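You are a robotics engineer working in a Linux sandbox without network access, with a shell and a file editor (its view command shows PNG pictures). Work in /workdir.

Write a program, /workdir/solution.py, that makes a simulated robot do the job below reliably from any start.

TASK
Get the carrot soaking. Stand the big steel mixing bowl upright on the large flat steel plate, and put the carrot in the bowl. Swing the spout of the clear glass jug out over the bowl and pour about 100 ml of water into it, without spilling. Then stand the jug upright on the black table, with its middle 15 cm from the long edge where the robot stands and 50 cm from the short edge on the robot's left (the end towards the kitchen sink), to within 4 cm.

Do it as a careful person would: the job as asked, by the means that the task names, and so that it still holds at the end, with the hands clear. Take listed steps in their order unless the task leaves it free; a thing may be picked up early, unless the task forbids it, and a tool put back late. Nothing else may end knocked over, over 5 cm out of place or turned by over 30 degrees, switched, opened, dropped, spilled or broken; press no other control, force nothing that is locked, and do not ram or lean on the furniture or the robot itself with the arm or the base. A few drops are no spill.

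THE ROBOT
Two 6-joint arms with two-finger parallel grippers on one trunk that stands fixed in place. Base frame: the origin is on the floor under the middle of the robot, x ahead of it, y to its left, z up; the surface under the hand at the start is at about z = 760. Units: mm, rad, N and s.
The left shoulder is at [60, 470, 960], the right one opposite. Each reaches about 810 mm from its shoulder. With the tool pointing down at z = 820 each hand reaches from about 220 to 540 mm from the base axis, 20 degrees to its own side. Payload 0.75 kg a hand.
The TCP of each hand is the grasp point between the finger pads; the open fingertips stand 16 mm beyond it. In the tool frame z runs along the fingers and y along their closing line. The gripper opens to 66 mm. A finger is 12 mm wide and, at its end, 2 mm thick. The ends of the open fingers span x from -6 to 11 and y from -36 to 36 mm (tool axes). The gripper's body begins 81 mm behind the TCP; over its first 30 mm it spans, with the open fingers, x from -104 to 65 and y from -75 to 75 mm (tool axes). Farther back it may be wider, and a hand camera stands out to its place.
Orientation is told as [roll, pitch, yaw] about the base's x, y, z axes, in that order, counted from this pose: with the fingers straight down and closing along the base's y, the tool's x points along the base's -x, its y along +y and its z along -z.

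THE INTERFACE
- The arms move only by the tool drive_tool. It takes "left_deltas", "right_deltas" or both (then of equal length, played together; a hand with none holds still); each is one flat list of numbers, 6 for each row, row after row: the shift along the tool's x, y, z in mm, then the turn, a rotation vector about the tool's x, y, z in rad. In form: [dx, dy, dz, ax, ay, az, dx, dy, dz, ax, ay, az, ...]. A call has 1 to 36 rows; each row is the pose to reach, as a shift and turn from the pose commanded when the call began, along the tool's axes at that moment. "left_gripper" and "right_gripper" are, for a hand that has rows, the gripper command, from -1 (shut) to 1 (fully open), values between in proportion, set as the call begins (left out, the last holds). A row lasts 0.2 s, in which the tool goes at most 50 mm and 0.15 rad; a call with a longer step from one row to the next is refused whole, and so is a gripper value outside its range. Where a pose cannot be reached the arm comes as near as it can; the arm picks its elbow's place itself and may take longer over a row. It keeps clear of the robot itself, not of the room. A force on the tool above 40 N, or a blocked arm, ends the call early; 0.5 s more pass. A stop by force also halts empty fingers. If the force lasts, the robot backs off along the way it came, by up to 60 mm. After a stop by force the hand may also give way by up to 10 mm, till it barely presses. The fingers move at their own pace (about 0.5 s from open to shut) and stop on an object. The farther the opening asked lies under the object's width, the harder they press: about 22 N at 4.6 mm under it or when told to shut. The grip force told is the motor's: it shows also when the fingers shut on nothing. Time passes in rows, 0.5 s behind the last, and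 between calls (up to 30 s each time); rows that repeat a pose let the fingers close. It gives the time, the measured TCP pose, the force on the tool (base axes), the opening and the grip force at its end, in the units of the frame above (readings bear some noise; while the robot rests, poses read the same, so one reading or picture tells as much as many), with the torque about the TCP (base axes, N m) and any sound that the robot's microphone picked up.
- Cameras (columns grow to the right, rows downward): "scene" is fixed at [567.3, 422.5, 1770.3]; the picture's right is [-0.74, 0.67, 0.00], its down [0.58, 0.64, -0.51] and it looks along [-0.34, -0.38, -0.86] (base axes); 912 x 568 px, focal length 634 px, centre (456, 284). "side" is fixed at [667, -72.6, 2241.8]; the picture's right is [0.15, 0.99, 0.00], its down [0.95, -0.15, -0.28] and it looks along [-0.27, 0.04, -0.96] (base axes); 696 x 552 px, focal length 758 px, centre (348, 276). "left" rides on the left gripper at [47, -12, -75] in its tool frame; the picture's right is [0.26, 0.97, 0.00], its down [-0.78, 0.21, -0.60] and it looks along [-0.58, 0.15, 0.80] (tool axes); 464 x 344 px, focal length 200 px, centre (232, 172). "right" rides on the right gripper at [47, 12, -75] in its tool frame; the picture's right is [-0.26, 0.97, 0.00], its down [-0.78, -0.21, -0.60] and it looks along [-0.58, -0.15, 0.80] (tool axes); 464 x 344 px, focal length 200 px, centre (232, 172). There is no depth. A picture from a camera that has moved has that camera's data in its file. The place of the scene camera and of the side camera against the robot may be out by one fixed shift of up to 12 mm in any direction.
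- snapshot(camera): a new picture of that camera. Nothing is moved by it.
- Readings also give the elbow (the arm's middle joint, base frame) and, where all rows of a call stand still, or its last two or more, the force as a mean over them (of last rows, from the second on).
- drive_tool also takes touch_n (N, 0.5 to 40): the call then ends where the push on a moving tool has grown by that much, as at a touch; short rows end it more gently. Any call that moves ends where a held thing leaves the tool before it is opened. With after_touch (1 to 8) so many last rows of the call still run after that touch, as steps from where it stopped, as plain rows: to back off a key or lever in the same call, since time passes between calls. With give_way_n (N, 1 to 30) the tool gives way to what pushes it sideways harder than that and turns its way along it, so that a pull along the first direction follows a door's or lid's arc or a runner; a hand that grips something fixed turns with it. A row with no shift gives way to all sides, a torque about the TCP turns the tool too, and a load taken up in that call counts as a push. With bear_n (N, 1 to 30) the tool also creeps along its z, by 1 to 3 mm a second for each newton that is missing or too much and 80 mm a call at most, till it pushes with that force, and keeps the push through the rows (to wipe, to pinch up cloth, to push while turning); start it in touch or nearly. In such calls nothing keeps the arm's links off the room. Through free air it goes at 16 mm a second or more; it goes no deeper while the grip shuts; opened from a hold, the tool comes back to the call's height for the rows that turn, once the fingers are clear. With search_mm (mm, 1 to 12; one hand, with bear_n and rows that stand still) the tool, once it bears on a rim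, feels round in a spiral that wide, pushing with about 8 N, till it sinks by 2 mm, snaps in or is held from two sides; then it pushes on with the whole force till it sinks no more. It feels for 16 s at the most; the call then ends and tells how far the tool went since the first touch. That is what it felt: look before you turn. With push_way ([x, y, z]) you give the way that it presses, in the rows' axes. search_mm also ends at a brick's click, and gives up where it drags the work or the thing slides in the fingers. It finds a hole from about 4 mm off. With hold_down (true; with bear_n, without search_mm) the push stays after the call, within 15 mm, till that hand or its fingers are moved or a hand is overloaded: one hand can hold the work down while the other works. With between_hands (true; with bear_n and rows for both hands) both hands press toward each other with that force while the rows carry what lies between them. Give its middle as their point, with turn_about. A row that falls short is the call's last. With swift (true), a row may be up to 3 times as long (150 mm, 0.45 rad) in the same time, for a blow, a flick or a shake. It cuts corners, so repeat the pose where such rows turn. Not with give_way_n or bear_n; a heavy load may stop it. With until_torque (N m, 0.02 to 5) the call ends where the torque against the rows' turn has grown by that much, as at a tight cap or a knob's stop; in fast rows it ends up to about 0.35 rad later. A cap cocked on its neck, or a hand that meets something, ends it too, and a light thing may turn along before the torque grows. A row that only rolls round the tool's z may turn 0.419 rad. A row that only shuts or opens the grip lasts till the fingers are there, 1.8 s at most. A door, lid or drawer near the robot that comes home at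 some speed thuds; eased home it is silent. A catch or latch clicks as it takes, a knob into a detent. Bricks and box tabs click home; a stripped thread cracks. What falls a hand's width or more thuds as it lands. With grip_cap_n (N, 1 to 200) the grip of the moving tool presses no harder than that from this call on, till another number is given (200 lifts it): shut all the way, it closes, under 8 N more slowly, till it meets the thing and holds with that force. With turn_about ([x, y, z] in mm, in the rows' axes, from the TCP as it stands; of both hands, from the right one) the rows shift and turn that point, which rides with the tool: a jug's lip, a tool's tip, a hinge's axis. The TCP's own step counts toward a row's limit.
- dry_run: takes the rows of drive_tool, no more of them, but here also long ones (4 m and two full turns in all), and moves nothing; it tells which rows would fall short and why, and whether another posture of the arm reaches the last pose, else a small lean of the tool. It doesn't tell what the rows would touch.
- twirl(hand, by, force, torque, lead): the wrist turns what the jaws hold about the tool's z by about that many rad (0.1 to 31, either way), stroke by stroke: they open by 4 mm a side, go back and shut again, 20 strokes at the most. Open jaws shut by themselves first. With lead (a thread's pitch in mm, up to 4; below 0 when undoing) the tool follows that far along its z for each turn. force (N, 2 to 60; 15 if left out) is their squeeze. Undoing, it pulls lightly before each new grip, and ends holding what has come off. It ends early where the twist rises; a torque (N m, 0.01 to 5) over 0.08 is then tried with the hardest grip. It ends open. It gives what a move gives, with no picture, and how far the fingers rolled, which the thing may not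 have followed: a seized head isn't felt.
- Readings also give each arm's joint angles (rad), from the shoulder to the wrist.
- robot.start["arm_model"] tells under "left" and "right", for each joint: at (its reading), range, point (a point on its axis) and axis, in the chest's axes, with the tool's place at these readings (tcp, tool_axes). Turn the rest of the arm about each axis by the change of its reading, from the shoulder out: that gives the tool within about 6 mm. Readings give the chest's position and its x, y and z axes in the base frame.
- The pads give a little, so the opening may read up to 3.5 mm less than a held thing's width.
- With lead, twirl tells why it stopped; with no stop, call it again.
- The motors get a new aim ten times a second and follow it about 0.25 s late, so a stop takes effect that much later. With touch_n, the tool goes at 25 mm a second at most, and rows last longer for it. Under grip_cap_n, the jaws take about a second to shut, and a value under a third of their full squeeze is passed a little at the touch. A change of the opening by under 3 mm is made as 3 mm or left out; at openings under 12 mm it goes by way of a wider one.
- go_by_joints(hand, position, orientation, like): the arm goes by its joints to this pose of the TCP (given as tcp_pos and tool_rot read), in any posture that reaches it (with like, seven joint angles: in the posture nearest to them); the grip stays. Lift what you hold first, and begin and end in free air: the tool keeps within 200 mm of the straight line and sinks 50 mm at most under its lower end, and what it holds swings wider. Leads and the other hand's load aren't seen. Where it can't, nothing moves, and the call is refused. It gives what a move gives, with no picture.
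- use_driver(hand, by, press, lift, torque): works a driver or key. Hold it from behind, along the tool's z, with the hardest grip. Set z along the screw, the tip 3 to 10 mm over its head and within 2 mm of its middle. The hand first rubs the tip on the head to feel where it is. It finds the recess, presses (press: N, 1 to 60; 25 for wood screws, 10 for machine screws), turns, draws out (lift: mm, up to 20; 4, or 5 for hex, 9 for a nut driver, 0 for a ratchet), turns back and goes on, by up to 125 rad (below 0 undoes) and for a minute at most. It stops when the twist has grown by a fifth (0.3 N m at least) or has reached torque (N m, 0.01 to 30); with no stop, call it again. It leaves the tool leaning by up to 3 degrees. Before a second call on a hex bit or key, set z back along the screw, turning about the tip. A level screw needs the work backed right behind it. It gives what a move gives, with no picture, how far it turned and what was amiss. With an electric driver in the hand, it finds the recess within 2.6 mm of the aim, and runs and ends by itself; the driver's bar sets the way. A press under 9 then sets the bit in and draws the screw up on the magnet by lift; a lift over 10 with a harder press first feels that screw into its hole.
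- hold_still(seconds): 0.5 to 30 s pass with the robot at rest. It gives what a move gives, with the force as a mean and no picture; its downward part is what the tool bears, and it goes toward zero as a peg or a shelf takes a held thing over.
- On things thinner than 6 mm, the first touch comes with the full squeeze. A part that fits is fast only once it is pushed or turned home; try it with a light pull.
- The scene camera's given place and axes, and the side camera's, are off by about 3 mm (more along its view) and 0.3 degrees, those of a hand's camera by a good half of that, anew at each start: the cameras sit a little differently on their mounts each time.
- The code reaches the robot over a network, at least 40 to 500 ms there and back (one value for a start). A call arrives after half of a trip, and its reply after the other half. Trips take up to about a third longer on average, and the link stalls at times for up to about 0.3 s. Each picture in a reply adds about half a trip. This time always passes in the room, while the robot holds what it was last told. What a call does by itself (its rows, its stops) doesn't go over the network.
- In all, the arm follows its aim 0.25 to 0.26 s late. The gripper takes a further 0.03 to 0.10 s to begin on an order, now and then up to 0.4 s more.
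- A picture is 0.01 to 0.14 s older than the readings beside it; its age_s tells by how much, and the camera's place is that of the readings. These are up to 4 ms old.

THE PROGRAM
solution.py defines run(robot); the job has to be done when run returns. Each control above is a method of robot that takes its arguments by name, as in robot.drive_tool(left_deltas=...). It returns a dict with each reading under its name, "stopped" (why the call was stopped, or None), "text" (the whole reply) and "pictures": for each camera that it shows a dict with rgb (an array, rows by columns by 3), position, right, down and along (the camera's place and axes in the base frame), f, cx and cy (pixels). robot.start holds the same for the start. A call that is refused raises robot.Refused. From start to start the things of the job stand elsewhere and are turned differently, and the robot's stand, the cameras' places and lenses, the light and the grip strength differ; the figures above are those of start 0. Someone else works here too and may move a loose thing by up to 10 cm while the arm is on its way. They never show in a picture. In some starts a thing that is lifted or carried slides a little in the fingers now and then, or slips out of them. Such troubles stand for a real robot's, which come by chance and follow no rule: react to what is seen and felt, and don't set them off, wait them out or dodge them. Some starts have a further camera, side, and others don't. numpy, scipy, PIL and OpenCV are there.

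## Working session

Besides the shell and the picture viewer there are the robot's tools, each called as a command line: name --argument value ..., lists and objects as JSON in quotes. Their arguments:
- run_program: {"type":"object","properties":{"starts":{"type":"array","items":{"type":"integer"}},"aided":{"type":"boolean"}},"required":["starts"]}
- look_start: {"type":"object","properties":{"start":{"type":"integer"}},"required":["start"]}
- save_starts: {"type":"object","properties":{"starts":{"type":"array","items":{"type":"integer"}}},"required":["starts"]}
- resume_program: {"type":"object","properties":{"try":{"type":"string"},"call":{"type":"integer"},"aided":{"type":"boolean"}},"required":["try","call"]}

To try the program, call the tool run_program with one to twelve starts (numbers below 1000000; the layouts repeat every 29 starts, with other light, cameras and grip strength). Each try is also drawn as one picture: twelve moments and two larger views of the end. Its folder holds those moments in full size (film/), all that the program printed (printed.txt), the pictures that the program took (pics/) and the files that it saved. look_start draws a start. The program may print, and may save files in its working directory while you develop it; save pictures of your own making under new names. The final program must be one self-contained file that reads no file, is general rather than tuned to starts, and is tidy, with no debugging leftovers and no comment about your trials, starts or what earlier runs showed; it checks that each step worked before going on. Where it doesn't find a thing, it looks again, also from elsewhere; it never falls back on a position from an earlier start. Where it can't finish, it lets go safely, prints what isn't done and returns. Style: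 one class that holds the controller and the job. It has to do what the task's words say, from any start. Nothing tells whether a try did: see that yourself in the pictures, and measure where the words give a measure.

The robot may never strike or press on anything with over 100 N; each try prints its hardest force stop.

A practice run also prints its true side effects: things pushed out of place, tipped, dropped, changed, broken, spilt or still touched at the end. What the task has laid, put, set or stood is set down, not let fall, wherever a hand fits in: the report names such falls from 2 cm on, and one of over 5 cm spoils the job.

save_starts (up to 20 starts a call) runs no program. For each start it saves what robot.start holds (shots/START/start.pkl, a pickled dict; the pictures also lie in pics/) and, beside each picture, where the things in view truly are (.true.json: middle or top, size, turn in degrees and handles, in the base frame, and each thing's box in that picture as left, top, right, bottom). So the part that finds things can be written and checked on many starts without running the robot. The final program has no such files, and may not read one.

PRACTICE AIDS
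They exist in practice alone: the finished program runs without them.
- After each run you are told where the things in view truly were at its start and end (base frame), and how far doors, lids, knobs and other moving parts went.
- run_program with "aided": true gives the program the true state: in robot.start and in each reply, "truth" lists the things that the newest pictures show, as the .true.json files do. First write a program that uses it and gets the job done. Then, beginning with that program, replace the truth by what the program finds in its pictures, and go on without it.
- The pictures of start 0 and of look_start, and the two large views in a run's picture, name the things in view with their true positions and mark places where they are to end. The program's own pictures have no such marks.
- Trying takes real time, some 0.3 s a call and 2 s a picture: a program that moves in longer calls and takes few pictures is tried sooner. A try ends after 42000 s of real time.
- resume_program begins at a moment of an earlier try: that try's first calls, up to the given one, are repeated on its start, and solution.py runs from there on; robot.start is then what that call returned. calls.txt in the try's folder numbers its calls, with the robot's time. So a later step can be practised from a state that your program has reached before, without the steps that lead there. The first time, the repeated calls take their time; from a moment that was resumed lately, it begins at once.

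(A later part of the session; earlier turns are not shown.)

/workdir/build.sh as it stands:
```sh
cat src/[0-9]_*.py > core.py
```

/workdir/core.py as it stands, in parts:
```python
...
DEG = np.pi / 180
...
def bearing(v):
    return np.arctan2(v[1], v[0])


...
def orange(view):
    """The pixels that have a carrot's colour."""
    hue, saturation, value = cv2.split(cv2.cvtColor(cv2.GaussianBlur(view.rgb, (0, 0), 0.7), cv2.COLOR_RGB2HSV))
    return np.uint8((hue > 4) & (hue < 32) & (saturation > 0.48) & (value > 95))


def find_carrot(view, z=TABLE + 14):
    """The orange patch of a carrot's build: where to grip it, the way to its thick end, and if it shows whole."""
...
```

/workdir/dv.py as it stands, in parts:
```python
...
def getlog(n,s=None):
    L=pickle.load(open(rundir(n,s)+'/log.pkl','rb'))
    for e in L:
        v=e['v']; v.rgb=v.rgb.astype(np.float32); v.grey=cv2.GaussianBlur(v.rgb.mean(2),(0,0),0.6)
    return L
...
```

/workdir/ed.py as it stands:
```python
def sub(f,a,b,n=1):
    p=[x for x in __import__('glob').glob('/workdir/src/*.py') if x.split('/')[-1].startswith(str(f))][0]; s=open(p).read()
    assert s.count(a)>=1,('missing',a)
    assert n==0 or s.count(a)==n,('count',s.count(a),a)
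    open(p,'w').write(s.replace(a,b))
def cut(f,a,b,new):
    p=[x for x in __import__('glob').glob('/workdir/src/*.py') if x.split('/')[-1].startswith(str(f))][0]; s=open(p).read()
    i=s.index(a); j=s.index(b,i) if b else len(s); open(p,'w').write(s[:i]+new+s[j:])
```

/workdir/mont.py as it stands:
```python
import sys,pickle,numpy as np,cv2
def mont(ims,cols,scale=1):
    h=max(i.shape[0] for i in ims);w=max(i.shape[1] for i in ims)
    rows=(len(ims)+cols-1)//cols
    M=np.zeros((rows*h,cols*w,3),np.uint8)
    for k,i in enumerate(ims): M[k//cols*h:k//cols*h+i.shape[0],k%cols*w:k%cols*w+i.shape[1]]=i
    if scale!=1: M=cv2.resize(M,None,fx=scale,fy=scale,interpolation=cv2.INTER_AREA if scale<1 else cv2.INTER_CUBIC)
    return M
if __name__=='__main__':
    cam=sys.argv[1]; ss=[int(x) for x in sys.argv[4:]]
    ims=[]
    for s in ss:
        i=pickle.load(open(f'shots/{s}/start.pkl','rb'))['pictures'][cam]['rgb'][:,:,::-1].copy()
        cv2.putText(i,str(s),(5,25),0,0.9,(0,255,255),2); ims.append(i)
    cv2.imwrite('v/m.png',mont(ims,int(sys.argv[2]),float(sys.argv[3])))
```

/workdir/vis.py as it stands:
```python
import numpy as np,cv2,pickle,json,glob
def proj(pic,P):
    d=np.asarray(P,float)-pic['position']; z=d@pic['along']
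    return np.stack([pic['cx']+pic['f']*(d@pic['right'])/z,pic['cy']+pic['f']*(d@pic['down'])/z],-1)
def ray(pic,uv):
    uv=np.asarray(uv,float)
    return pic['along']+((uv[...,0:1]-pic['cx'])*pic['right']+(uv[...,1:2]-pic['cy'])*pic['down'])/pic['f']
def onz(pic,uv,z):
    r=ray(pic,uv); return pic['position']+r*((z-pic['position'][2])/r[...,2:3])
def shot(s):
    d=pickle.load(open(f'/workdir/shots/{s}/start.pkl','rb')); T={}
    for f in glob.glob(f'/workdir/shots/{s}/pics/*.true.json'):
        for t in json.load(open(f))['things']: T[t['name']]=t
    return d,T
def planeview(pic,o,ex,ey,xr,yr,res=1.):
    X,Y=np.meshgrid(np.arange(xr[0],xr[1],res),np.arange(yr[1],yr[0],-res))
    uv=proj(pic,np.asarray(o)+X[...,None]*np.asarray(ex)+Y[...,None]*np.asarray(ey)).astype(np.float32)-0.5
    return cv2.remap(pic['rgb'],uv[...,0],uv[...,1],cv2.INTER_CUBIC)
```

View /workdir/v/m.png

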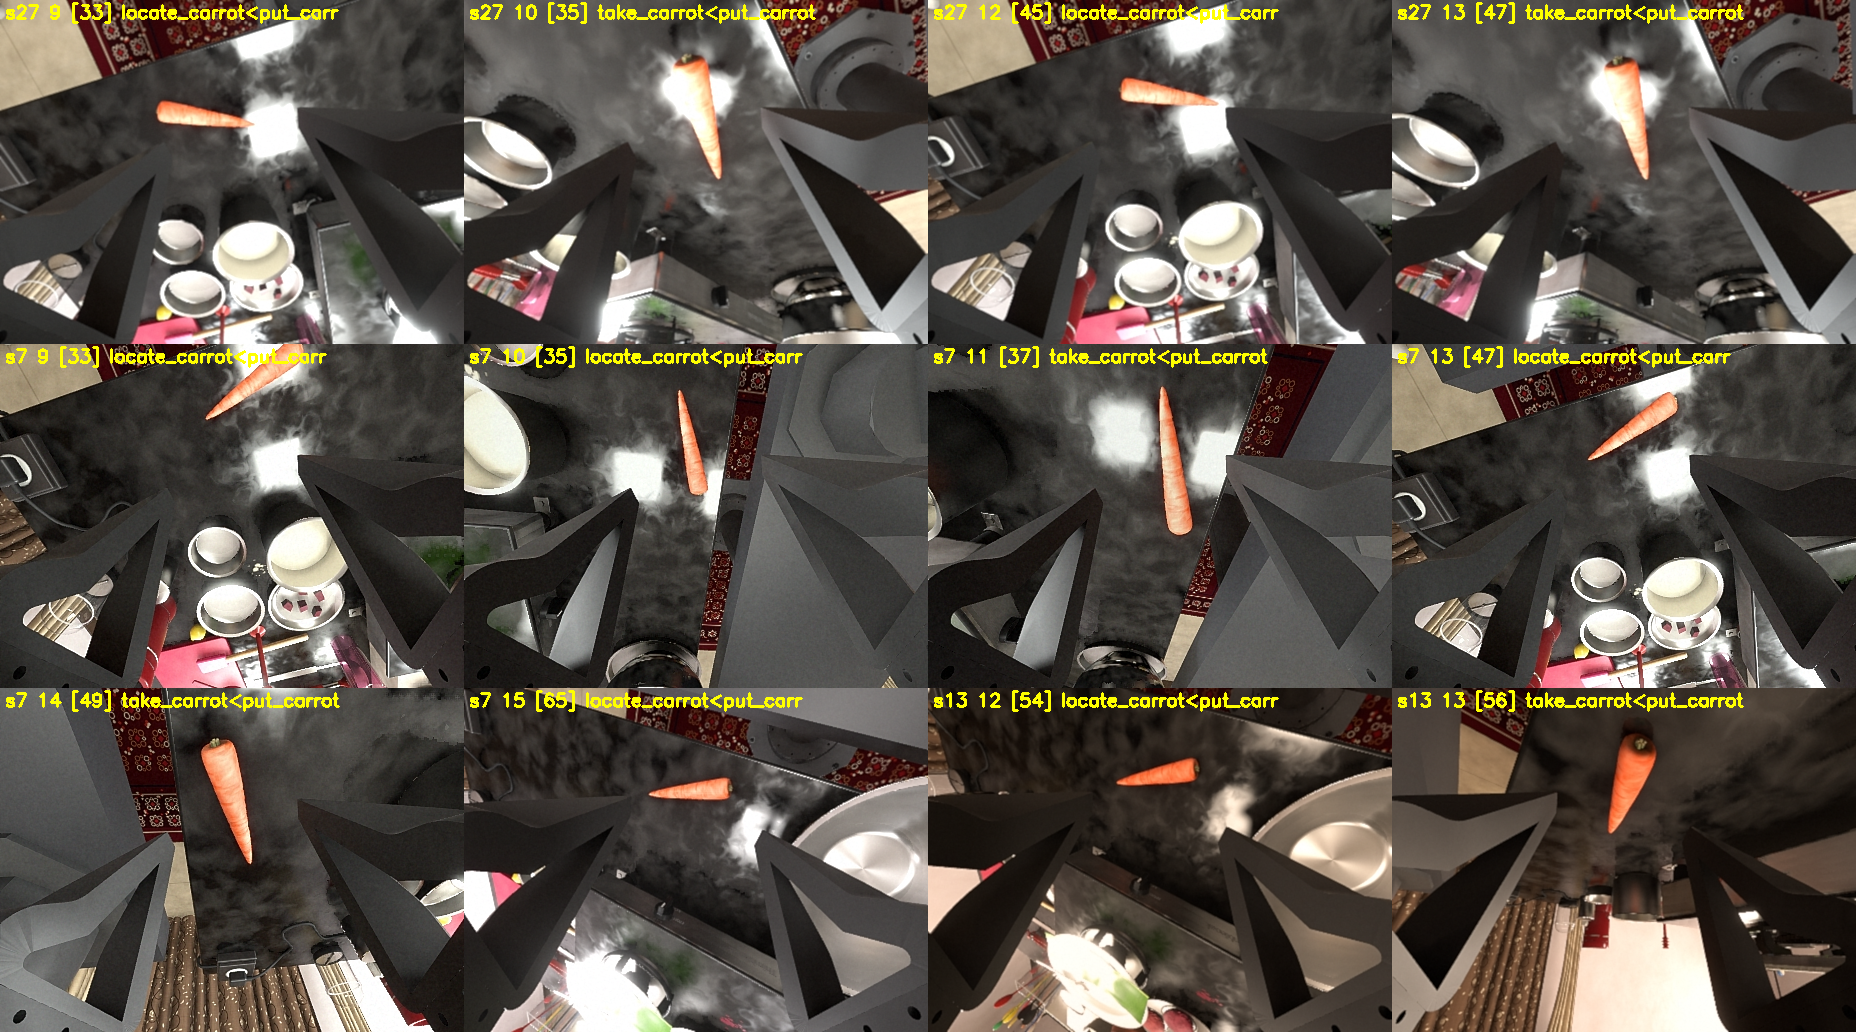

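```bash
cd /workdir && cat > e7.py <<'E'
from ed import *
sub(3,"(saturation > 0.48) & (value > 95))","((saturation > 0.48) | (saturation * value > 72)) & (value > 95))")
E
python e7.py; sh build.sh; cat > t26.py <<'E'
from dv import *
import sys
ims=[]
for d in sorted(glob.glob('runs/02[239]_start*')):
    r,s=int(d[5:8]),int(d.split('start')[1]); out=[]
    for k,e in enumerate(getlog(r,s)):
        if 'carrot' in e['by'].split('<')[0]:
            t=e['T']['carrot']; c=find_carrot(e['v'])
            out.append(c and f"{(bearing(c.way)/DEG-t['yaw']+180)%360-180:.0f}{'' if c.whole else '!'} L{c.length:.0f} A{c.area:.0f}")
    print(r,s,*out,sep=' | ')
    e=[e for e in getlog(r,s) if 'water_tint' in e['by']]
    if e:
        v=e[0]['v']; im=np.uint8(v.rgb[:,:,::-1]).copy(); im[orange(v)>0]=(0,255,0); ims.append(im[:200,80:384])
cv2.imwrite('v/m.png',mont(ims,6))
E
python t26.py
```

```text
22 | 18 | -1! L160 A4097 | -1 L166 A4323 | -2 L177 A4381 | 0 L177 A4598 | -2 L175 A4263 | 0! L182 A4700 | 0 L183 A5391 | -1 L168 A4193 | -1 L156 A4023
22 | 20 | -2! L160 A4186 | -1 L154 A3888
23 | 1 | -1 L165 A4279 | -0 L154 A3844
23 | 13
23 | 2 | -7 L164 A4442 | -6 L158 A4049
23 | 27 | -1 L159 A4567 | -1 L152 A3713 | -0 L157 A4255 | -2 L150 A3719
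23 | 4 | -2! L140 A3988 | -2 L162 A4419 | -2 L156 A3964
23 | 6 | -1 L153 A4135 | -1 L151 A3967 | 0 L159 A4130 | -1 L147 A3803
29 | 13 | 1! L115 A3426 | -1 L164 A4511 | -0 L158 A4102 | -0 L161 A4357 | -1 L147 A3926
29 | 17 | 0 L161 A4276 | 0 L154 A3842
29 | 26 | -1! L107 A2209 | -0 L168 A4561 | 1 L157 A4138
29 | 28 | -3 L162 A4447 | -1 L156 A4041
29 | 7 | -1! L166 A3731 | -0 L162 A4212 | -1 L172 A4214 | -1 L162 A4076 | -0 L152 A3749 | 0 L160 A4504 | -1 L153 A4021
```

View /workdir/v/m.png

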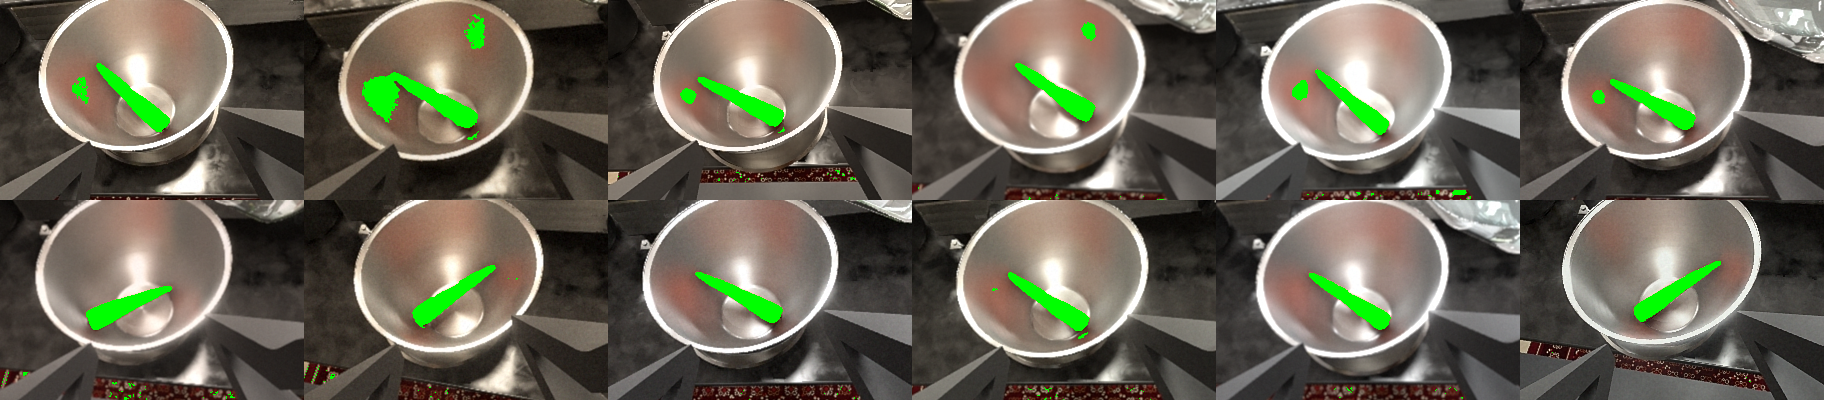

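```bash
cd /workdir; ls; cat build.sh; wc -l src/*.py core.py; cat src/1_head.py src/2_things.py
```

```text
__pycache__
a1.py
a10.py
a11.py
a12.py
a13.py
a14.py
a15.py
a16.py
a17.py
a18.py
a19.py
a2.py
a20.py
a21.py
a3.py
a4.py
a5.py
a6.py
a7.py
a8.py
a9.py
build.sh
cal.py
core.py
core_v1.py
dbg.py
dv.py
e1.py
e2.py
e3.py
e4.py
e5.py
e6.py
e7.py
ed.py
fit.py
kin.py
lay.py
lib.py
mont.py
pick.py
pics
pl.py
pour.py
prep.py
runs
sh.py
shots
showlog.py
solution.py
src
src_bak1
src_bak2
src_bak3
start0
t1.py
t10.py
t11.py
t12.py
t13.py
t14.py
t15.py
t16.py
t17.py
t18.py
t19.py
t2.py
t20.py
t21.py
t22.py
t23.py
t24.py
t25.py
t26.py
t3.py
t4.py
t5.py
t6.py
t7.py
t8.py
t9.py
tbl.py
v
vis.py
cat src/[0-9]_*.py > core.py
    67 src/1_head.py
    54 src/2_things.py
   282 src/3_vision.py
   102 src/4_arm.py
   256 src/5_ctl.py
   432 src/6_job.py
  1193 core.py
  2386 total
"""Get the carrot soaking: bowl on the plate, carrot in the bowl, 100 ml of water, jug to its place.

Lengths are in mm and angles in rad. The arms' readings are a few degrees off, so each thing is
measured with a hand camera right before the hand acts on it, and the result is looked at afterwards.
"""
from types import SimpleNamespace as Record

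import cv2
import numpy as np
from scipy.interpolate import CubicSpline
from scipy.ndimage import gaussian_filter1d, map_coordinates
from scipy.spatial.transform import Rotation

# ---------------------------------------------------------------- geometry

X, Y, Z = np.eye(3)
FLAT = np.array([1.0, 1.0, 0.0])
DOWN = np.diag([-1.0, 1.0, -1.0])
DEG = np.pi / 180


def unit(v):
    return np.asarray(v, float) / np.linalg.norm(v)


def heading(angle):
    return np.array([np.cos(angle), np.sin(angle), 0.0])


def bearing(v):
    return np.arctan2(v[1], v[0])


def apart(a, b):
    """Distance between two points as seen from above."""
    return float(np.hypot(a[0] - b[0], a[1] - b[1]))


def at_height(point, z):
    return np.array([point[0], point[1], z], float)


def turn(vector):
    return Rotation.from_rotvec(vector).as_matrix()


def turn_vector(matrix):
    return Rotation.from_matrix(matrix).as_rotvec()


def angle_between(a, b):
    return float(np.arccos(np.clip(unit(a) @ unit(b), -1, 1)))


def frame(z, x):
    """Axes (as columns) with z as given and x as near as can be to the given one."""
    z = unit(z)
    x = unit(x - z * (x @ z))
    return np.column_stack([x, np.cross(z, x), z])


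def circle(radius, z=0.0, count=72):
    """Points of a level circle and the tangents there."""
    a = np.arange(count) * 2 * np.pi / count
    return np.c_[radius * np.cos(a), radius * np.sin(a), np.full(count, z)], np.c_[-np.sin(a), np.cos(a), 0 * a]


# ---------------------------------------------------------------- the things

TABLE = 760.0
TABLE_AREA = (np.array([190.0, -720.0]), np.array([560.0, 640.0]))
GOAL_FROM_NEAR, GOAL_FROM_LEFT = 150.0, 500.0
STOVE = 300.0                # how far its front stands behind the near edge
WANTED_ML = 100.0


def outline(rings, height, tube=0.0, mouth=None):
    """The edges of a round thing: each ring's outer one, and its inner one too if the rings are tubes."""
    points, tangents = (np.vstack(part) for part in zip(*(circle(*ring) for ring in rings)))
    if tube:
        points, tangents = np.vstack([points, points]), np.vstack([tangents, -tangents])
    return Record(points=points, tangents=tangents, height=height, tube=tube, mouth=mouth)


# A thing's place is the middle of what shows best: a steel rim, or the two white rings on the jug's neck.
PLATE = outline([(124.6, 0.0, 72), (113.4, -14.5, 48)], TABLE + 22, mouth=116.0)
BOWL = outline([(130.2, 0.0, 120), (57.3, -118.0, 48)], TABLE + 121, mouth=117.0)
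JUG = outline([(47.7, -5.4, 48), (47.7, 5.4, 48)], TABLE + 192, tube=2.2)
PLATE_THICKNESS = 4.0

# The bowl's inside as (height over its floor, radius).
BOWL_DEPTH = 118.0
BOWL_INSIDE = np.array([(0, 57.3), (10, 72), (25, 86), (50, 102), (80, 114), (118, 121)])
POOL_RADII = np.arange(35.0, 90.0, 0.5)
POOL_ML = np.array([(54, 15), (57.3, 35), (61, 75), (63.5, 105), (66.5, 137), (70.5, 170), (90, 450)])
PUDDLE_ML = 10.0
ML_PER_TILT = 38 / DEG       # what the pouring jug gives as it tilts on

# The jug's wall as (height over the rings, radius), its handle as (distance from the axis, height).
JUG_WALL = np.array([(-192, 50), (-162, 58), (-122, 62), (-77, 56), (-52, 50), (-24, 45), (28, 50), (34, 60)])
JUG_HULL = np.vstack([circle(np.interp(z, *JUG_WALL.T), z, 24)[0] for z in np.linspace(-192, 34, 24)])
JUG_HANDLE = CubicSpline(np.arange(6), [(58, 6), (70, 7), (89, -2), (103, -20), (109, -42), (107, -67)])(
    np.linspace(0, 4, 24))
JUG_LIP = np.array([58.0, 0.0, 34.0])
JUG_MIDDLE = 13.0            # from its axis towards the handle
JUG_GRIP = 31 * DEG          # how far round from the handle its neck is pinched
JUG_CARRIED = TABLE + 352    # the rings' height when the foot clears the bowl
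SWUNG_OUT = 62 * DEG         # the tilt from which on the lip is over the bowl

# The carrot as (distance from where it is gripped towards its thick end, radius).
CARROT_LENGTH = 167.0
CARROT_GRIP = 62.0
CARROT_BODY = np.array([(58, 16), (30, 16), (0, 14), (-50, 9), (-102, 3)])

# What the left hand's fingers cover in its camera's picture, open and shut; the right hand mirrors it.
OPEN_FINGERS = [[(0, 124), (170, 107), (171, 136), (72, 305), (20, 344), (0, 344)],
                [(288, 136), (304, 137), (410, 203), (464, 220), (464, 344), (328, 344), (316, 300)]]
SHUT_FINGERS = [[(0, 344), (60, 240), (62, 180), (100, 148), (160, 146), (226, 120), (245, 122), (270, 158),
                 (330, 190), (400, 195), (428, 235), (424, 290), (464, 344)]]
```

```bash
cd /workdir; cat src/3_vision.py src/4_arm.py
```

```text
# ---------------------------------------------------------------- pictures

# How far a fit may shift and tilt: for a fresh camera, for a levelled one, and for a thing in the fingers.
LOOSE = (40.0, 40.0, 10.0, 4 * DEG, 4 * DEG)
LEVELLED = (40.0, 40.0, 3.0, 0.7 * DEG, 0.7 * DEG)
HELD = (3.0, 3.0, 3.0, 5 * DEG, 5 * DEG)


def prepare(picture, fingers=()):
    """A picture with its camera's data, a grey copy and the pixels that no finger covers."""
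    rgb = picture["rgb"].astype(np.float32)
    free = np.zeros(rgb.shape[:2], np.uint8)
    free[3:-3, 3:-3] = 1
    for outline in fingers:
        cv2.fillPoly(free, [np.int32(outline)], 0)
    axes = np.array([picture[k] for k in ("right", "down", "along")], float)
    return Record(rgb=rgb, grey=cv2.GaussianBlur(rgb.mean(2), (0, 0), 0.6), free=free, axes=axes,
                  eye=np.array(picture["position"], float), f=picture["f"],
                  centre=np.array([picture["cx"], picture["cy"]]) - 0.5)


def project(view, points):
    """Pixels and depths of points."""
    local = (points - view.eye) @ view.axes.T
    depth = np.maximum(local[..., 2], 1.0)
    return view.centre + view.f * local[..., :2] / depth[..., None], depth


def cast(view, pixels, z):
    """Where the rays through pixels meet the level plane at height z."""
    xy = (np.asarray(pixels, float) - view.centre) / view.f
    rays = xy @ view.axes[:2] + view.axes[2]
    return view.eye + rays * (z - view.eye[2]) / np.minimum(rays[..., 2:], -1e-3)


def sample(image, pixels, order=1, mode="nearest"):
    return map_coordinates(image, [pixels[..., 1], pixels[..., 0]], order=order, mode=mode)


def in_sight(view, pixels):
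    return sample(view.free, pixels, 0, "constant") > 0


def off_axis(view, points, middle):
    """How far from the middle of a level circle the sight lines to points pass through its plane."""
    crossing = cast(view, project(view, points)[0], middle[2])
    return np.linalg.norm(crossing - middle, axis=-1)


def hide(view, points, margin=3):
    """The view without what the hull of these points covers."""
    free = view.free.copy()
    hull = cv2.convexHull(np.int32(np.clip(project(view, points)[0], -2000, 2000)))
    cv2.fillPoly(free, [hull], 0)
    cv2.polylines(free, [hull], True, 0, 2 * margin)
    return Record(**{**vars(view), "free": free})


def trace(view, shape, points, tangents):
    """A shape's edges in the picture: pixels, normals from bright to dark, pixels a mm, and which are in sight."""
    pixels, depth = project(view, points)
    along = project(view, points + 0.1 * tangents)[0] - pixels
    along /= np.linalg.norm(along, axis=-1, keepdims=True) + 1e-9
    normals, scale = np.stack([-along[..., 1], along[..., 0]], -1), view.f / depth
    covered = False
    if shape.tube:
        rings = np.split(pixels, 4, axis=-2)
        gap = ((np.concatenate(rings[::-1], axis=-2) - pixels) * normals).sum(-1)
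        covered = (gap > 0) & (gap < 2 * shape.tube * scale + 2)
        pixels = pixels + normals * shape.tube * scale[..., None]
    return pixels, normals, scale, in_sight(view, pixels) & ~np.array(covered)


def contrast(view, pixels, normals, span=1.0):
    """How much the brightness falls across pixels."""
    inner, outer = sample(view.grey, pixels - span * normals), sample(view.grey, pixels + span * normals)
    return (inner - outer) / (0.5 * (inner + outer) + 25)


def fit_outline(view, shape, position, rot, doubt=LOOSE, pivot=None):
    """Moves a shape's outline onto the picture by three shifts and two tilts, each held back by its doubt.

    The tilts are about the camera unless a pivot is given. Gives the pose, the covariance of its height and tilts,
    the share of the outline that is in sight and the share of that which fits.
    """
    pivot = view.eye if pivot is None else pivot
    change, stiffness = np.zeros(5), np.diag(0.5 / np.array(doubt)) ** 2
    for span in (5.0, 3.5, 2.5, 2.0, 2.0, 2.0):
        tilt = turn(rot[:, :2] @ change[3:])
        middle, axes = pivot + change[:3] + tilt @ (position - pivot), tilt @ rot
        points = middle + shape.points @ axes.T
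        pixels, normals, scale, seen = trace(view, shape, points, shape.tangents @ axes.T)
        if shape.mouth:
            seen &= (shape.points[:, 2] == 0) | (off_axis(view, points, middle) < shape.mouth)
        offsets = np.linspace(-1, 1, 33) * span * np.maximum(scale, 1.0)[:, None]
        response = contrast(view, pixels[:, None] + normals[:, None] * offsets[..., None], normals[:, None])
        best = np.argmax(response * (1 - 0.3 * np.linspace(-1, 1, 33) ** 2), axis=1)
        rows = np.arange(len(best))
        miss, strength = offsets[rows, best], np.clip(response[rows, best] / 0.25, 0, 1) * seen
        slope = (normals @ view.axes[:2] - np.outer((normals * (pixels - view.centre)).sum(1) / view.f, view.axes[2]))
        slope *= scale[:, None]
        jacobian = np.c_[slope, np.cross(points - pivot - change[:3], slope) @ rot[:, :2]]
        step, tolerance = np.zeros(5), np.maximum(0.6 * scale, 0.7)
        for softness in (8, 3, 1.5, 1):
            weight = 0.25 * strength / (1 + ((miss - jacobian @ step) / (softness * tolerance)) ** 2)
            normal = jacobian.T @ (weight[:, None] * jacobian) + stiffness
            step = np.linalg.solve(normal, jacobian.T @ (weight * miss) - stiffness @ change)
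        change += step
    fits = (np.abs(miss - jacobian @ step) < 1.5 * tolerance) & (strength > 0.3)
    tilt = turn(rot[:, :2] @ change[3:])
    lever = np.eye(5)[2:]
    lever[0, 3:] = np.cross(rot[:, :2].T, position - pivot)[:, 2]
    return Record(position=pivot + change[:3] + tilt @ (position - pivot), rot=tilt @ rot,
                  spread=0.25 * lever @ np.linalg.solve(normal, lever.T), seen=in_sight(view, pixels).mean(),
                  fit=fits.sum() / max(seen.sum(), 1))


def best_fit(fits, least=0.68):
    """The fit with the most to show for it, or None if that is too little."""
    fit = max(fits, key=lambda f: f.fit * f.seen / (f.seen + 0.3), default=None)
    return fit if fit and fit.fit > least and fit.seen > 0.15 else None


def edge_scores(view, shape, places, rot, span):
    """How well the shape's outline lies on edges of the picture at each of these places."""
    points, tangents, scores = shape.points[::3] @ rot.T, shape.tangents[::3] @ rot.T, []
    for part in np.array_split(places, 1 + len(places) // 4000):
        pixels, normals, _, seen = trace(view, shape, part[:, None] + points, tangents)
        response = np.tanh(contrast(view, pixels, normals, span) / 0.3)
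        scores.append((response * seen).sum(1) / (seen.sum(1) + 0.4 * len(points)))
    return np.concatenate(scores)


def fits_around(view, shape, place, height, doubt):
    """Fits a shape that shows about at this place, from the tilts of the camera that suit it best."""
    steps = np.linspace(-1, 1, 5)
    pixels = project(view, place)[0] + np.stack(np.meshgrid(steps, steps), -1).reshape(-1, 2) * 3.5
    rays, guesses = cast(view, pixels, height) - view.eye, []
    for a, b in np.stack(np.meshgrid(steps, steps), -1).reshape(-1, 2) * 1.5 * doubt[3]:
        rot = turn([a, b, 0.0])
        drops = height - view.eye[2] + np.array([-1.0, 0.0, 1.0]) * doubt[2]
        places = view.eye + (rays / (rays @ rot[:, 2:]) * drops[:, None, None]).reshape(-1, 3)
        scores = edge_scores(view, shape, places, rot, 1.3)
        guesses.append((scores.max(), places[np.argmax(scores)], rot))
    return [fit_outline(view, shape, *guess[1:], doubt) for guess in sorted(guesses, key=lambda g: -g[0])[:4]]


def search_outline(view, shape, near=None, within=0.0, doubt=LOOSE):
    """Looks for an upright thing all over the table, or around a place. Gives the best fit or None."""
    low, high = (TABLE_AREA if near is None else (near[:2] - within, near[:2] + within))
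    height = shape.height if near is None else near[2]
    pitch = np.clip(2.2 * (view.eye[2] - height) / view.f, 2.5, 6.0)
    grid = np.stack(np.meshgrid(np.arange(low[0], high[0], pitch), np.arange(low[1], high[1], pitch),
                                height + doubt[2] * np.array([-2.0, 0.0, 2.0])), -1).reshape(-1, 3)
    if near is None:
        grid = grid[np.all(np.abs(project(view, grid)[0] - view.centre) < view.centre + 50, axis=1)]
    if not len(grid):
        return None
    scores, fits = edge_scores(view, shape, grid, np.eye(3), 1.8), []
    for _ in range(4):
        place = grid[np.argmax(scores)]
        scores[np.linalg.norm(grid - place, axis=1) < 15] = -1
        fits += fits_around(view, shape, place, height, doubt)
    return best_fit([f for f in fits if abs(f.position[2] - height) < 60 and f.rot[2, 2] > np.cos(12 * DEG)])


def search_held(view, shape, position, rot, tcp):
    """Looks for a thing that may have swung about the fingertips. Gives the best fit or None."""
    angles = np.mgrid[-24:25:6, -24:25:6, -6:7:6].reshape(3, -1).T
    swings = [turn(rot @ a * DEG) for a in angles if np.abs(a * [1, 1, 3]).sum() < 31]
    return best_fit([fit_outline(view, shape, tcp + s @ (position - tcp), s @ rot, HELD, tcp) for s in swings], 0.5)


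def orange(view):
    """The pixels that have a carrot's colour."""
    hue, saturation, value = cv2.split(cv2.cvtColor(cv2.GaussianBlur(view.rgb, (0, 0), 0.7), cv2.COLOR_RGB2HSV))
    return np.uint8((hue > 4) & (hue < 32) & ((saturation > 0.48) | (saturation * value > 72)) & (value > 95))


def find_carrot(view, z=TABLE + 14):
    """The orange patch of a carrot's build: where to grip it, the way to its thick end, and if it shows whole."""
    mask = cv2.morphologyEx(orange(view), cv2.MORPH_CLOSE, np.ones((5, 5), np.uint8)) & view.free
    count, labels = cv2.connectedComponents(mask)
    border, found = cv2.dilate(1 - view.free, np.ones((3, 3), np.uint8)) > 0, []
    for label in range(1, count):
        patch = np.uint8(labels == label)
        if patch.sum() < 60:
            continue
        rows, columns = np.nonzero(cv2.fillPoly(patch, [cv2.convexHull(cv2.findNonZero(patch))], 1))
        points = cast(view, np.c_[columns, rows], z)
        areas = project(view, points)[1] ** 3 / (view.f ** 2 * (view.eye[2] - z))
        middle = areas @ points / areas.sum()
        way = np.linalg.eigh(np.cov(points.T, aweights=areas))[1][:, 2]
        along = (points - middle) @ way
        if along.max() > -along.min():
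            way, along = -way, -along
        length = np.ptp(along)
        on_table = np.all(middle[:2] > TABLE_AREA[0]) and np.all(middle[:2] < TABLE_AREA[1])
        if on_table and 50 < length < 215 and 10 < areas.sum() / length < 38:
            whole = length > 135 and not border[rows, columns].any()
            grip = middle + way * ((along.max() + along.min() + CARROT_LENGTH) / 2 - CARROT_GRIP)
            found.append(Record(position=grip if whole else middle, way=way, whole=whole, area=areas.sum(),
                                length=length))
    return max(found, key=lambda carrot: carrot.area, default=None)


def handle_scores(view, jug):
    """For each whole degree of bearing, how much the picture shows the jug's handle there."""
    out = np.stack([heading(a * DEG) for a in range(360)])[:, None] @ jug.rot.T
    across = np.cross(jug.rot[:, 2], out)
    line = jug.position + out * JUG_HANDLE[:, :1] + JUG_HANDLE[:, 1:] * jug.rot[:, 2]
    pixels = [project(view, line + offset * across)[0] for offset in (-10.0, -5.0, 5.0, 10.0)]
    a, b, c, d = (sample(view.grey, p) for p in pixels)
    seen = in_sight(view, pixels[0]) & in_sight(view, pixels[3])
    one, other = (np.tanh(4 * (inner - outer) / (0.5 * (inner + outer) + 25)) for inner, outer in ((b, a), (c, d)))
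    band = np.minimum(one, other).clip(0) + 0.25 * (np.abs(one) + np.abs(other))
    return gaussian_filter1d((band * seen).sum(1) / (seen.sum(1) + 5), 1.5, mode="wrap")


def warm_pixels(view):
    """How much warmer than the grey table each pixel is, from 0 to 1."""
    red, _, blue = cv2.split(view.rgb)
    tint = np.log((red + 12) / (blue + 12))
    pixels = project(view, np.mgrid[290:490:5, -700:760:5, TABLE:TABLE + 1].reshape(3, -1).T)[0]
    on_table = sample(tint, pixels[in_sight(view, pixels)])
    return np.clip((tint - (np.percentile(on_table, 25) if len(on_table) else 0) - 0.06) / 0.15, 0, 1)


def find_edge(view, middle, outward, reach, length):
    """The straight line near a place where the grey table ends and the warm floor begins, or None."""
    warmth, offsets, best = warm_pixels(view), np.arange(-reach, reach, 2.0), None
    for angle in outward + np.arange(-12, 12.1, 0.5) * DEG:
        out = heading(angle)
        grid = middle + offsets[:, None, None] * out + np.arange(-length, length, 6.0)[:, None] * np.cross(Z, out)
        pixels = project(view, grid)[0]
        warm, seen = sample(warmth, pixels), in_sight(view, pixels)
        inner = np.maximum(*(sum(np.roll(warm, k, 0) for k in band) / len(band) for band in ((1, 2), range(3, 12))))
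        outer = sum(np.roll(warm, -k, 0) for k in (1, 2, 3)) / 3
        seen &= np.roll(seen, 11, 0) & np.roll(seen, -3, 0)
        scores = ((outer - inner) * seen).sum(1)[11:-3] / (seen.sum(1)[11:-3] + 15)
        if scores.max() > (best.score if best else 0.22):
            best = Record(point=middle + offsets[11 + np.argmax(scores)] * out, out=out, score=scores.max())
    return best


def near_edge(view):
    return find_edge(view, np.array([245.0, view.eye[1], TABLE]), np.pi, 130, 400)


def find_goal(view):
    """The jug's place, measured off from the table's near and left edges, or None."""
    near = near_edge(view)
    left = near and find_edge(view, at_height([near.point[0] + 170, 890.0], TABLE), np.pi / 2, 200, 170)
    if not left or abs(near.out @ left.out) > np.sin(5 * DEG):
        return None
    offsets = [near.out @ near.point - GOAL_FROM_NEAR, left.out @ left.point - GOAL_FROM_LEFT, TABLE]
    return np.linalg.solve([near.out, left.out, Z], offsets)


def wall_tint(view, bowl):
    """How blue the bowl's inside looks on a grid of radii and bearings; NaN where something is in the way."""
    heights = np.interp(POOL_RADII, BOWL_INSIDE[:, 1], BOWL_INSIDE[:, 0])
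    points = bowl.position + np.stack([circle(r, h - BOWL_DEPTH, 120)[0] for r, h in zip(POOL_RADII, heights)]) @ bowl.rot.T
    pixels = project(view, points)[0]
    red, _, blue = (sample(channel, pixels) for channel in cv2.split(cv2.GaussianBlur(view.rgb, (0, 0), 0.7)))
    carrot = cv2.dilate(orange(view), np.ones((7, 7), np.uint8))
    seen = in_sight(view, pixels) & (sample(carrot, pixels, 0) == 0) & (off_axis(view, points, bowl.position) < 117)
    return np.where(seen & (np.maximum(red, blue) < 245), np.log((blue + 10) / (red + 10)), np.nan)


def pool_volume(dry, wet):
    """The ml of water in the bowl, from where its blue tint ends on the wall, or a puddle's if only the floor has it."""
    profile = np.ma.median(np.ma.masked_invalid(wet - dry), axis=1).filled(0.0)
    falls = -gaussian_filter1d(profile, 3.0, order=1, mode="nearest") * (POOL_RADII > BOWL_INSIDE[0, 1] - 3)
    edge = int(np.argmax(falls))
    around = slice(max(edge - 6, 0), edge + 7)
    if profile[:edge].mean() - profile[edge:].mean() > 0.025 and falls[around].sum() > 0.02:
        radius = np.average(POOL_RADII[around], weights=falls[around].clip(0))
        return float(np.interp(radius, *POOL_ML.T))
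    return PUDDLE_ML * (profile[POOL_RADII < 55].mean() - profile[POOL_RADII > 70].mean() > 0.012)


# ---------------------------------------------------------------- the arms

HANDS = ("left", "right")
SIDE = {"left": 1, "right": -1}
OTHER = {"left": "right", "right": "left"}
JOINTS = [0, 1, 3, 4, 5, 6]
WRIST = 200.0                # from the TCP back to the middle of the wrist
STRETCH = 565.0              # from shoulder to wrist; farther out, friction reads as a collision
STICTION = np.array([0.004, 0.013, 0.009, 0.004, 0.0055, 0.0045])   # how far each joint trails its command


def read_arm(start, hand):
    model, chest = start["arm_model"][hand], np.array(start["chest position"])
    axes = np.array(model["axis"])[JOINTS]
    return Record(at=np.array(model["at"])[JOINTS], limits=np.array(model["range"])[JOINTS],
                  points=np.array(model["point"])[JOINTS] + chest, axes=axes / np.linalg.norm(axes, axis=1)[:, None],
                  shoulder=np.array(model["point"][1]) + chest, tcp=np.array(model["tcp"]) + chest,
                  rot=Rotation.from_matrix(np.array(model["tool_axes"]).T).as_matrix())


def forward(arm, joints):
    """The TCP's place and axes at these joint angles, and each joint's point and axis."""
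    rot, shift, points, axes = np.eye(3), np.zeros(3), [], []
    for point, axis, angle in zip(arm.points, arm.axes, joints - arm.at):
        points.append(rot @ point + shift)
        axes.append(rot @ axis)
        step = cv2.Rodrigues(axis * angle)[0]
        shift, rot = shift + rot @ (point - step @ point), rot @ step
    return rot @ arm.tcp + shift, rot @ arm.rot, np.array(points), np.array(axes)


def inverse(arm, position, rot, joints):
    """Joint angles for a pose, starting from the given ones, and by how much they miss it."""
    for _ in range(40):
        now, axes_now, points, axes = forward(arm, joints)
        miss = np.r_[position - now, WRIST * turn_vector(rot @ axes_now.T)]
        if np.linalg.norm(miss) < 0.1:
            break
        jacobian = np.vstack([np.cross(axes, now - points).T, WRIST * axes.T])
        step = np.linalg.solve(jacobian.T @ jacobian + 30 * np.eye(6), jacobian.T @ miss)
        joints = np.clip(joints + step / max(1.0, np.abs(step).max() / 0.4), *arm.limits.T)
    return joints, float(np.linalg.norm(miss))


def posture(arm, position, rot):
    """Joint angles for a pose with the elbow up and the wrist bent down, and by how much they miss it."""
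    out = position - WRIST * rot[:, 2] - arm.shoulder
    swing = arm.axes[0, 2] * bearing(out)
    tries = [inverse(arm, position, rot, np.array([swing, 0.2, 1.5, 0.0, 1.4, roll])) for roll in (0.0, 2.1, -2.1)]
    return min(tries, key=lambda t: t[1] + 100 * (t[0][4] < 0) + 0.1 * abs(t[0][3]))


def offset_prior(arm):
    """Covariance of the joints' offsets: they turn the tool by some degrees but shift the TCP only a little."""
    tcp, _, points, axes = forward(arm, arm.at)
    to_joints = np.linalg.inv(np.vstack([np.cross(axes, tcp - points).T, axes.T]))
    return to_joints @ np.diag([4, 4, 7] + [2.5 * DEG] * 3) ** 2 @ to_joints.T + np.eye(6) * (0.2 * DEG) ** 2


def stretch(arm, position, rot):
    return float(np.linalg.norm(position - WRIST * rot[:, 2] - arm.shoulder))


def strides(start, end, step, swing):
    """How many rows lie between two poses if a row may shift by step and turn by swing."""
    return max(np.linalg.norm(end[0] - start[0]) / step, np.linalg.norm(turn_vector(end[1] @ start[1].T)) / swing)


def between(start, end, step, swing):
    """The rows' poses on the straight way to the end."""
    (p0, r0), (p1, r1) = start, end
    rotation = turn_vector(r1 @ r0.T)
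    shares = np.linspace(0, 1, 1 + max(1, int(np.ceil(strides(start, end, step, swing)))))[1:]
    return [(p0 + share * (p1 - p0), turn(share * rotation) @ r0) for share in shares]


def camera_pose(eye, target, tool_x, side):
    """The tool's pose that shows the target from there, in the part of the picture above the fingers."""
    sight = np.array([-0.25, 0.1 * side, 1.0])
    rot = frame(target - eye, tool_x) @ frame(sight, X).T
    return eye - rot @ np.array([47.0, -12.0 * side, -75.0]), rot



def pinch(middle, angle, radius, lean):
    """The tool's pose that pinches a round wall from above at this bearing, with the hand leaning outward."""
    out = heading(angle)
    return middle + radius * out, frame(-np.cos(lean) * Z - np.sin(lean) * out, np.cross(out, Z))


def backed(pose, distance):
    return pose[0] - distance * pose[1][:, 2], pose[1]


def shifted(pose, shift):
    return pose[0] + shift, pose[1]


def upright(rot):
    return frame(Z, rot[:, 0])
```

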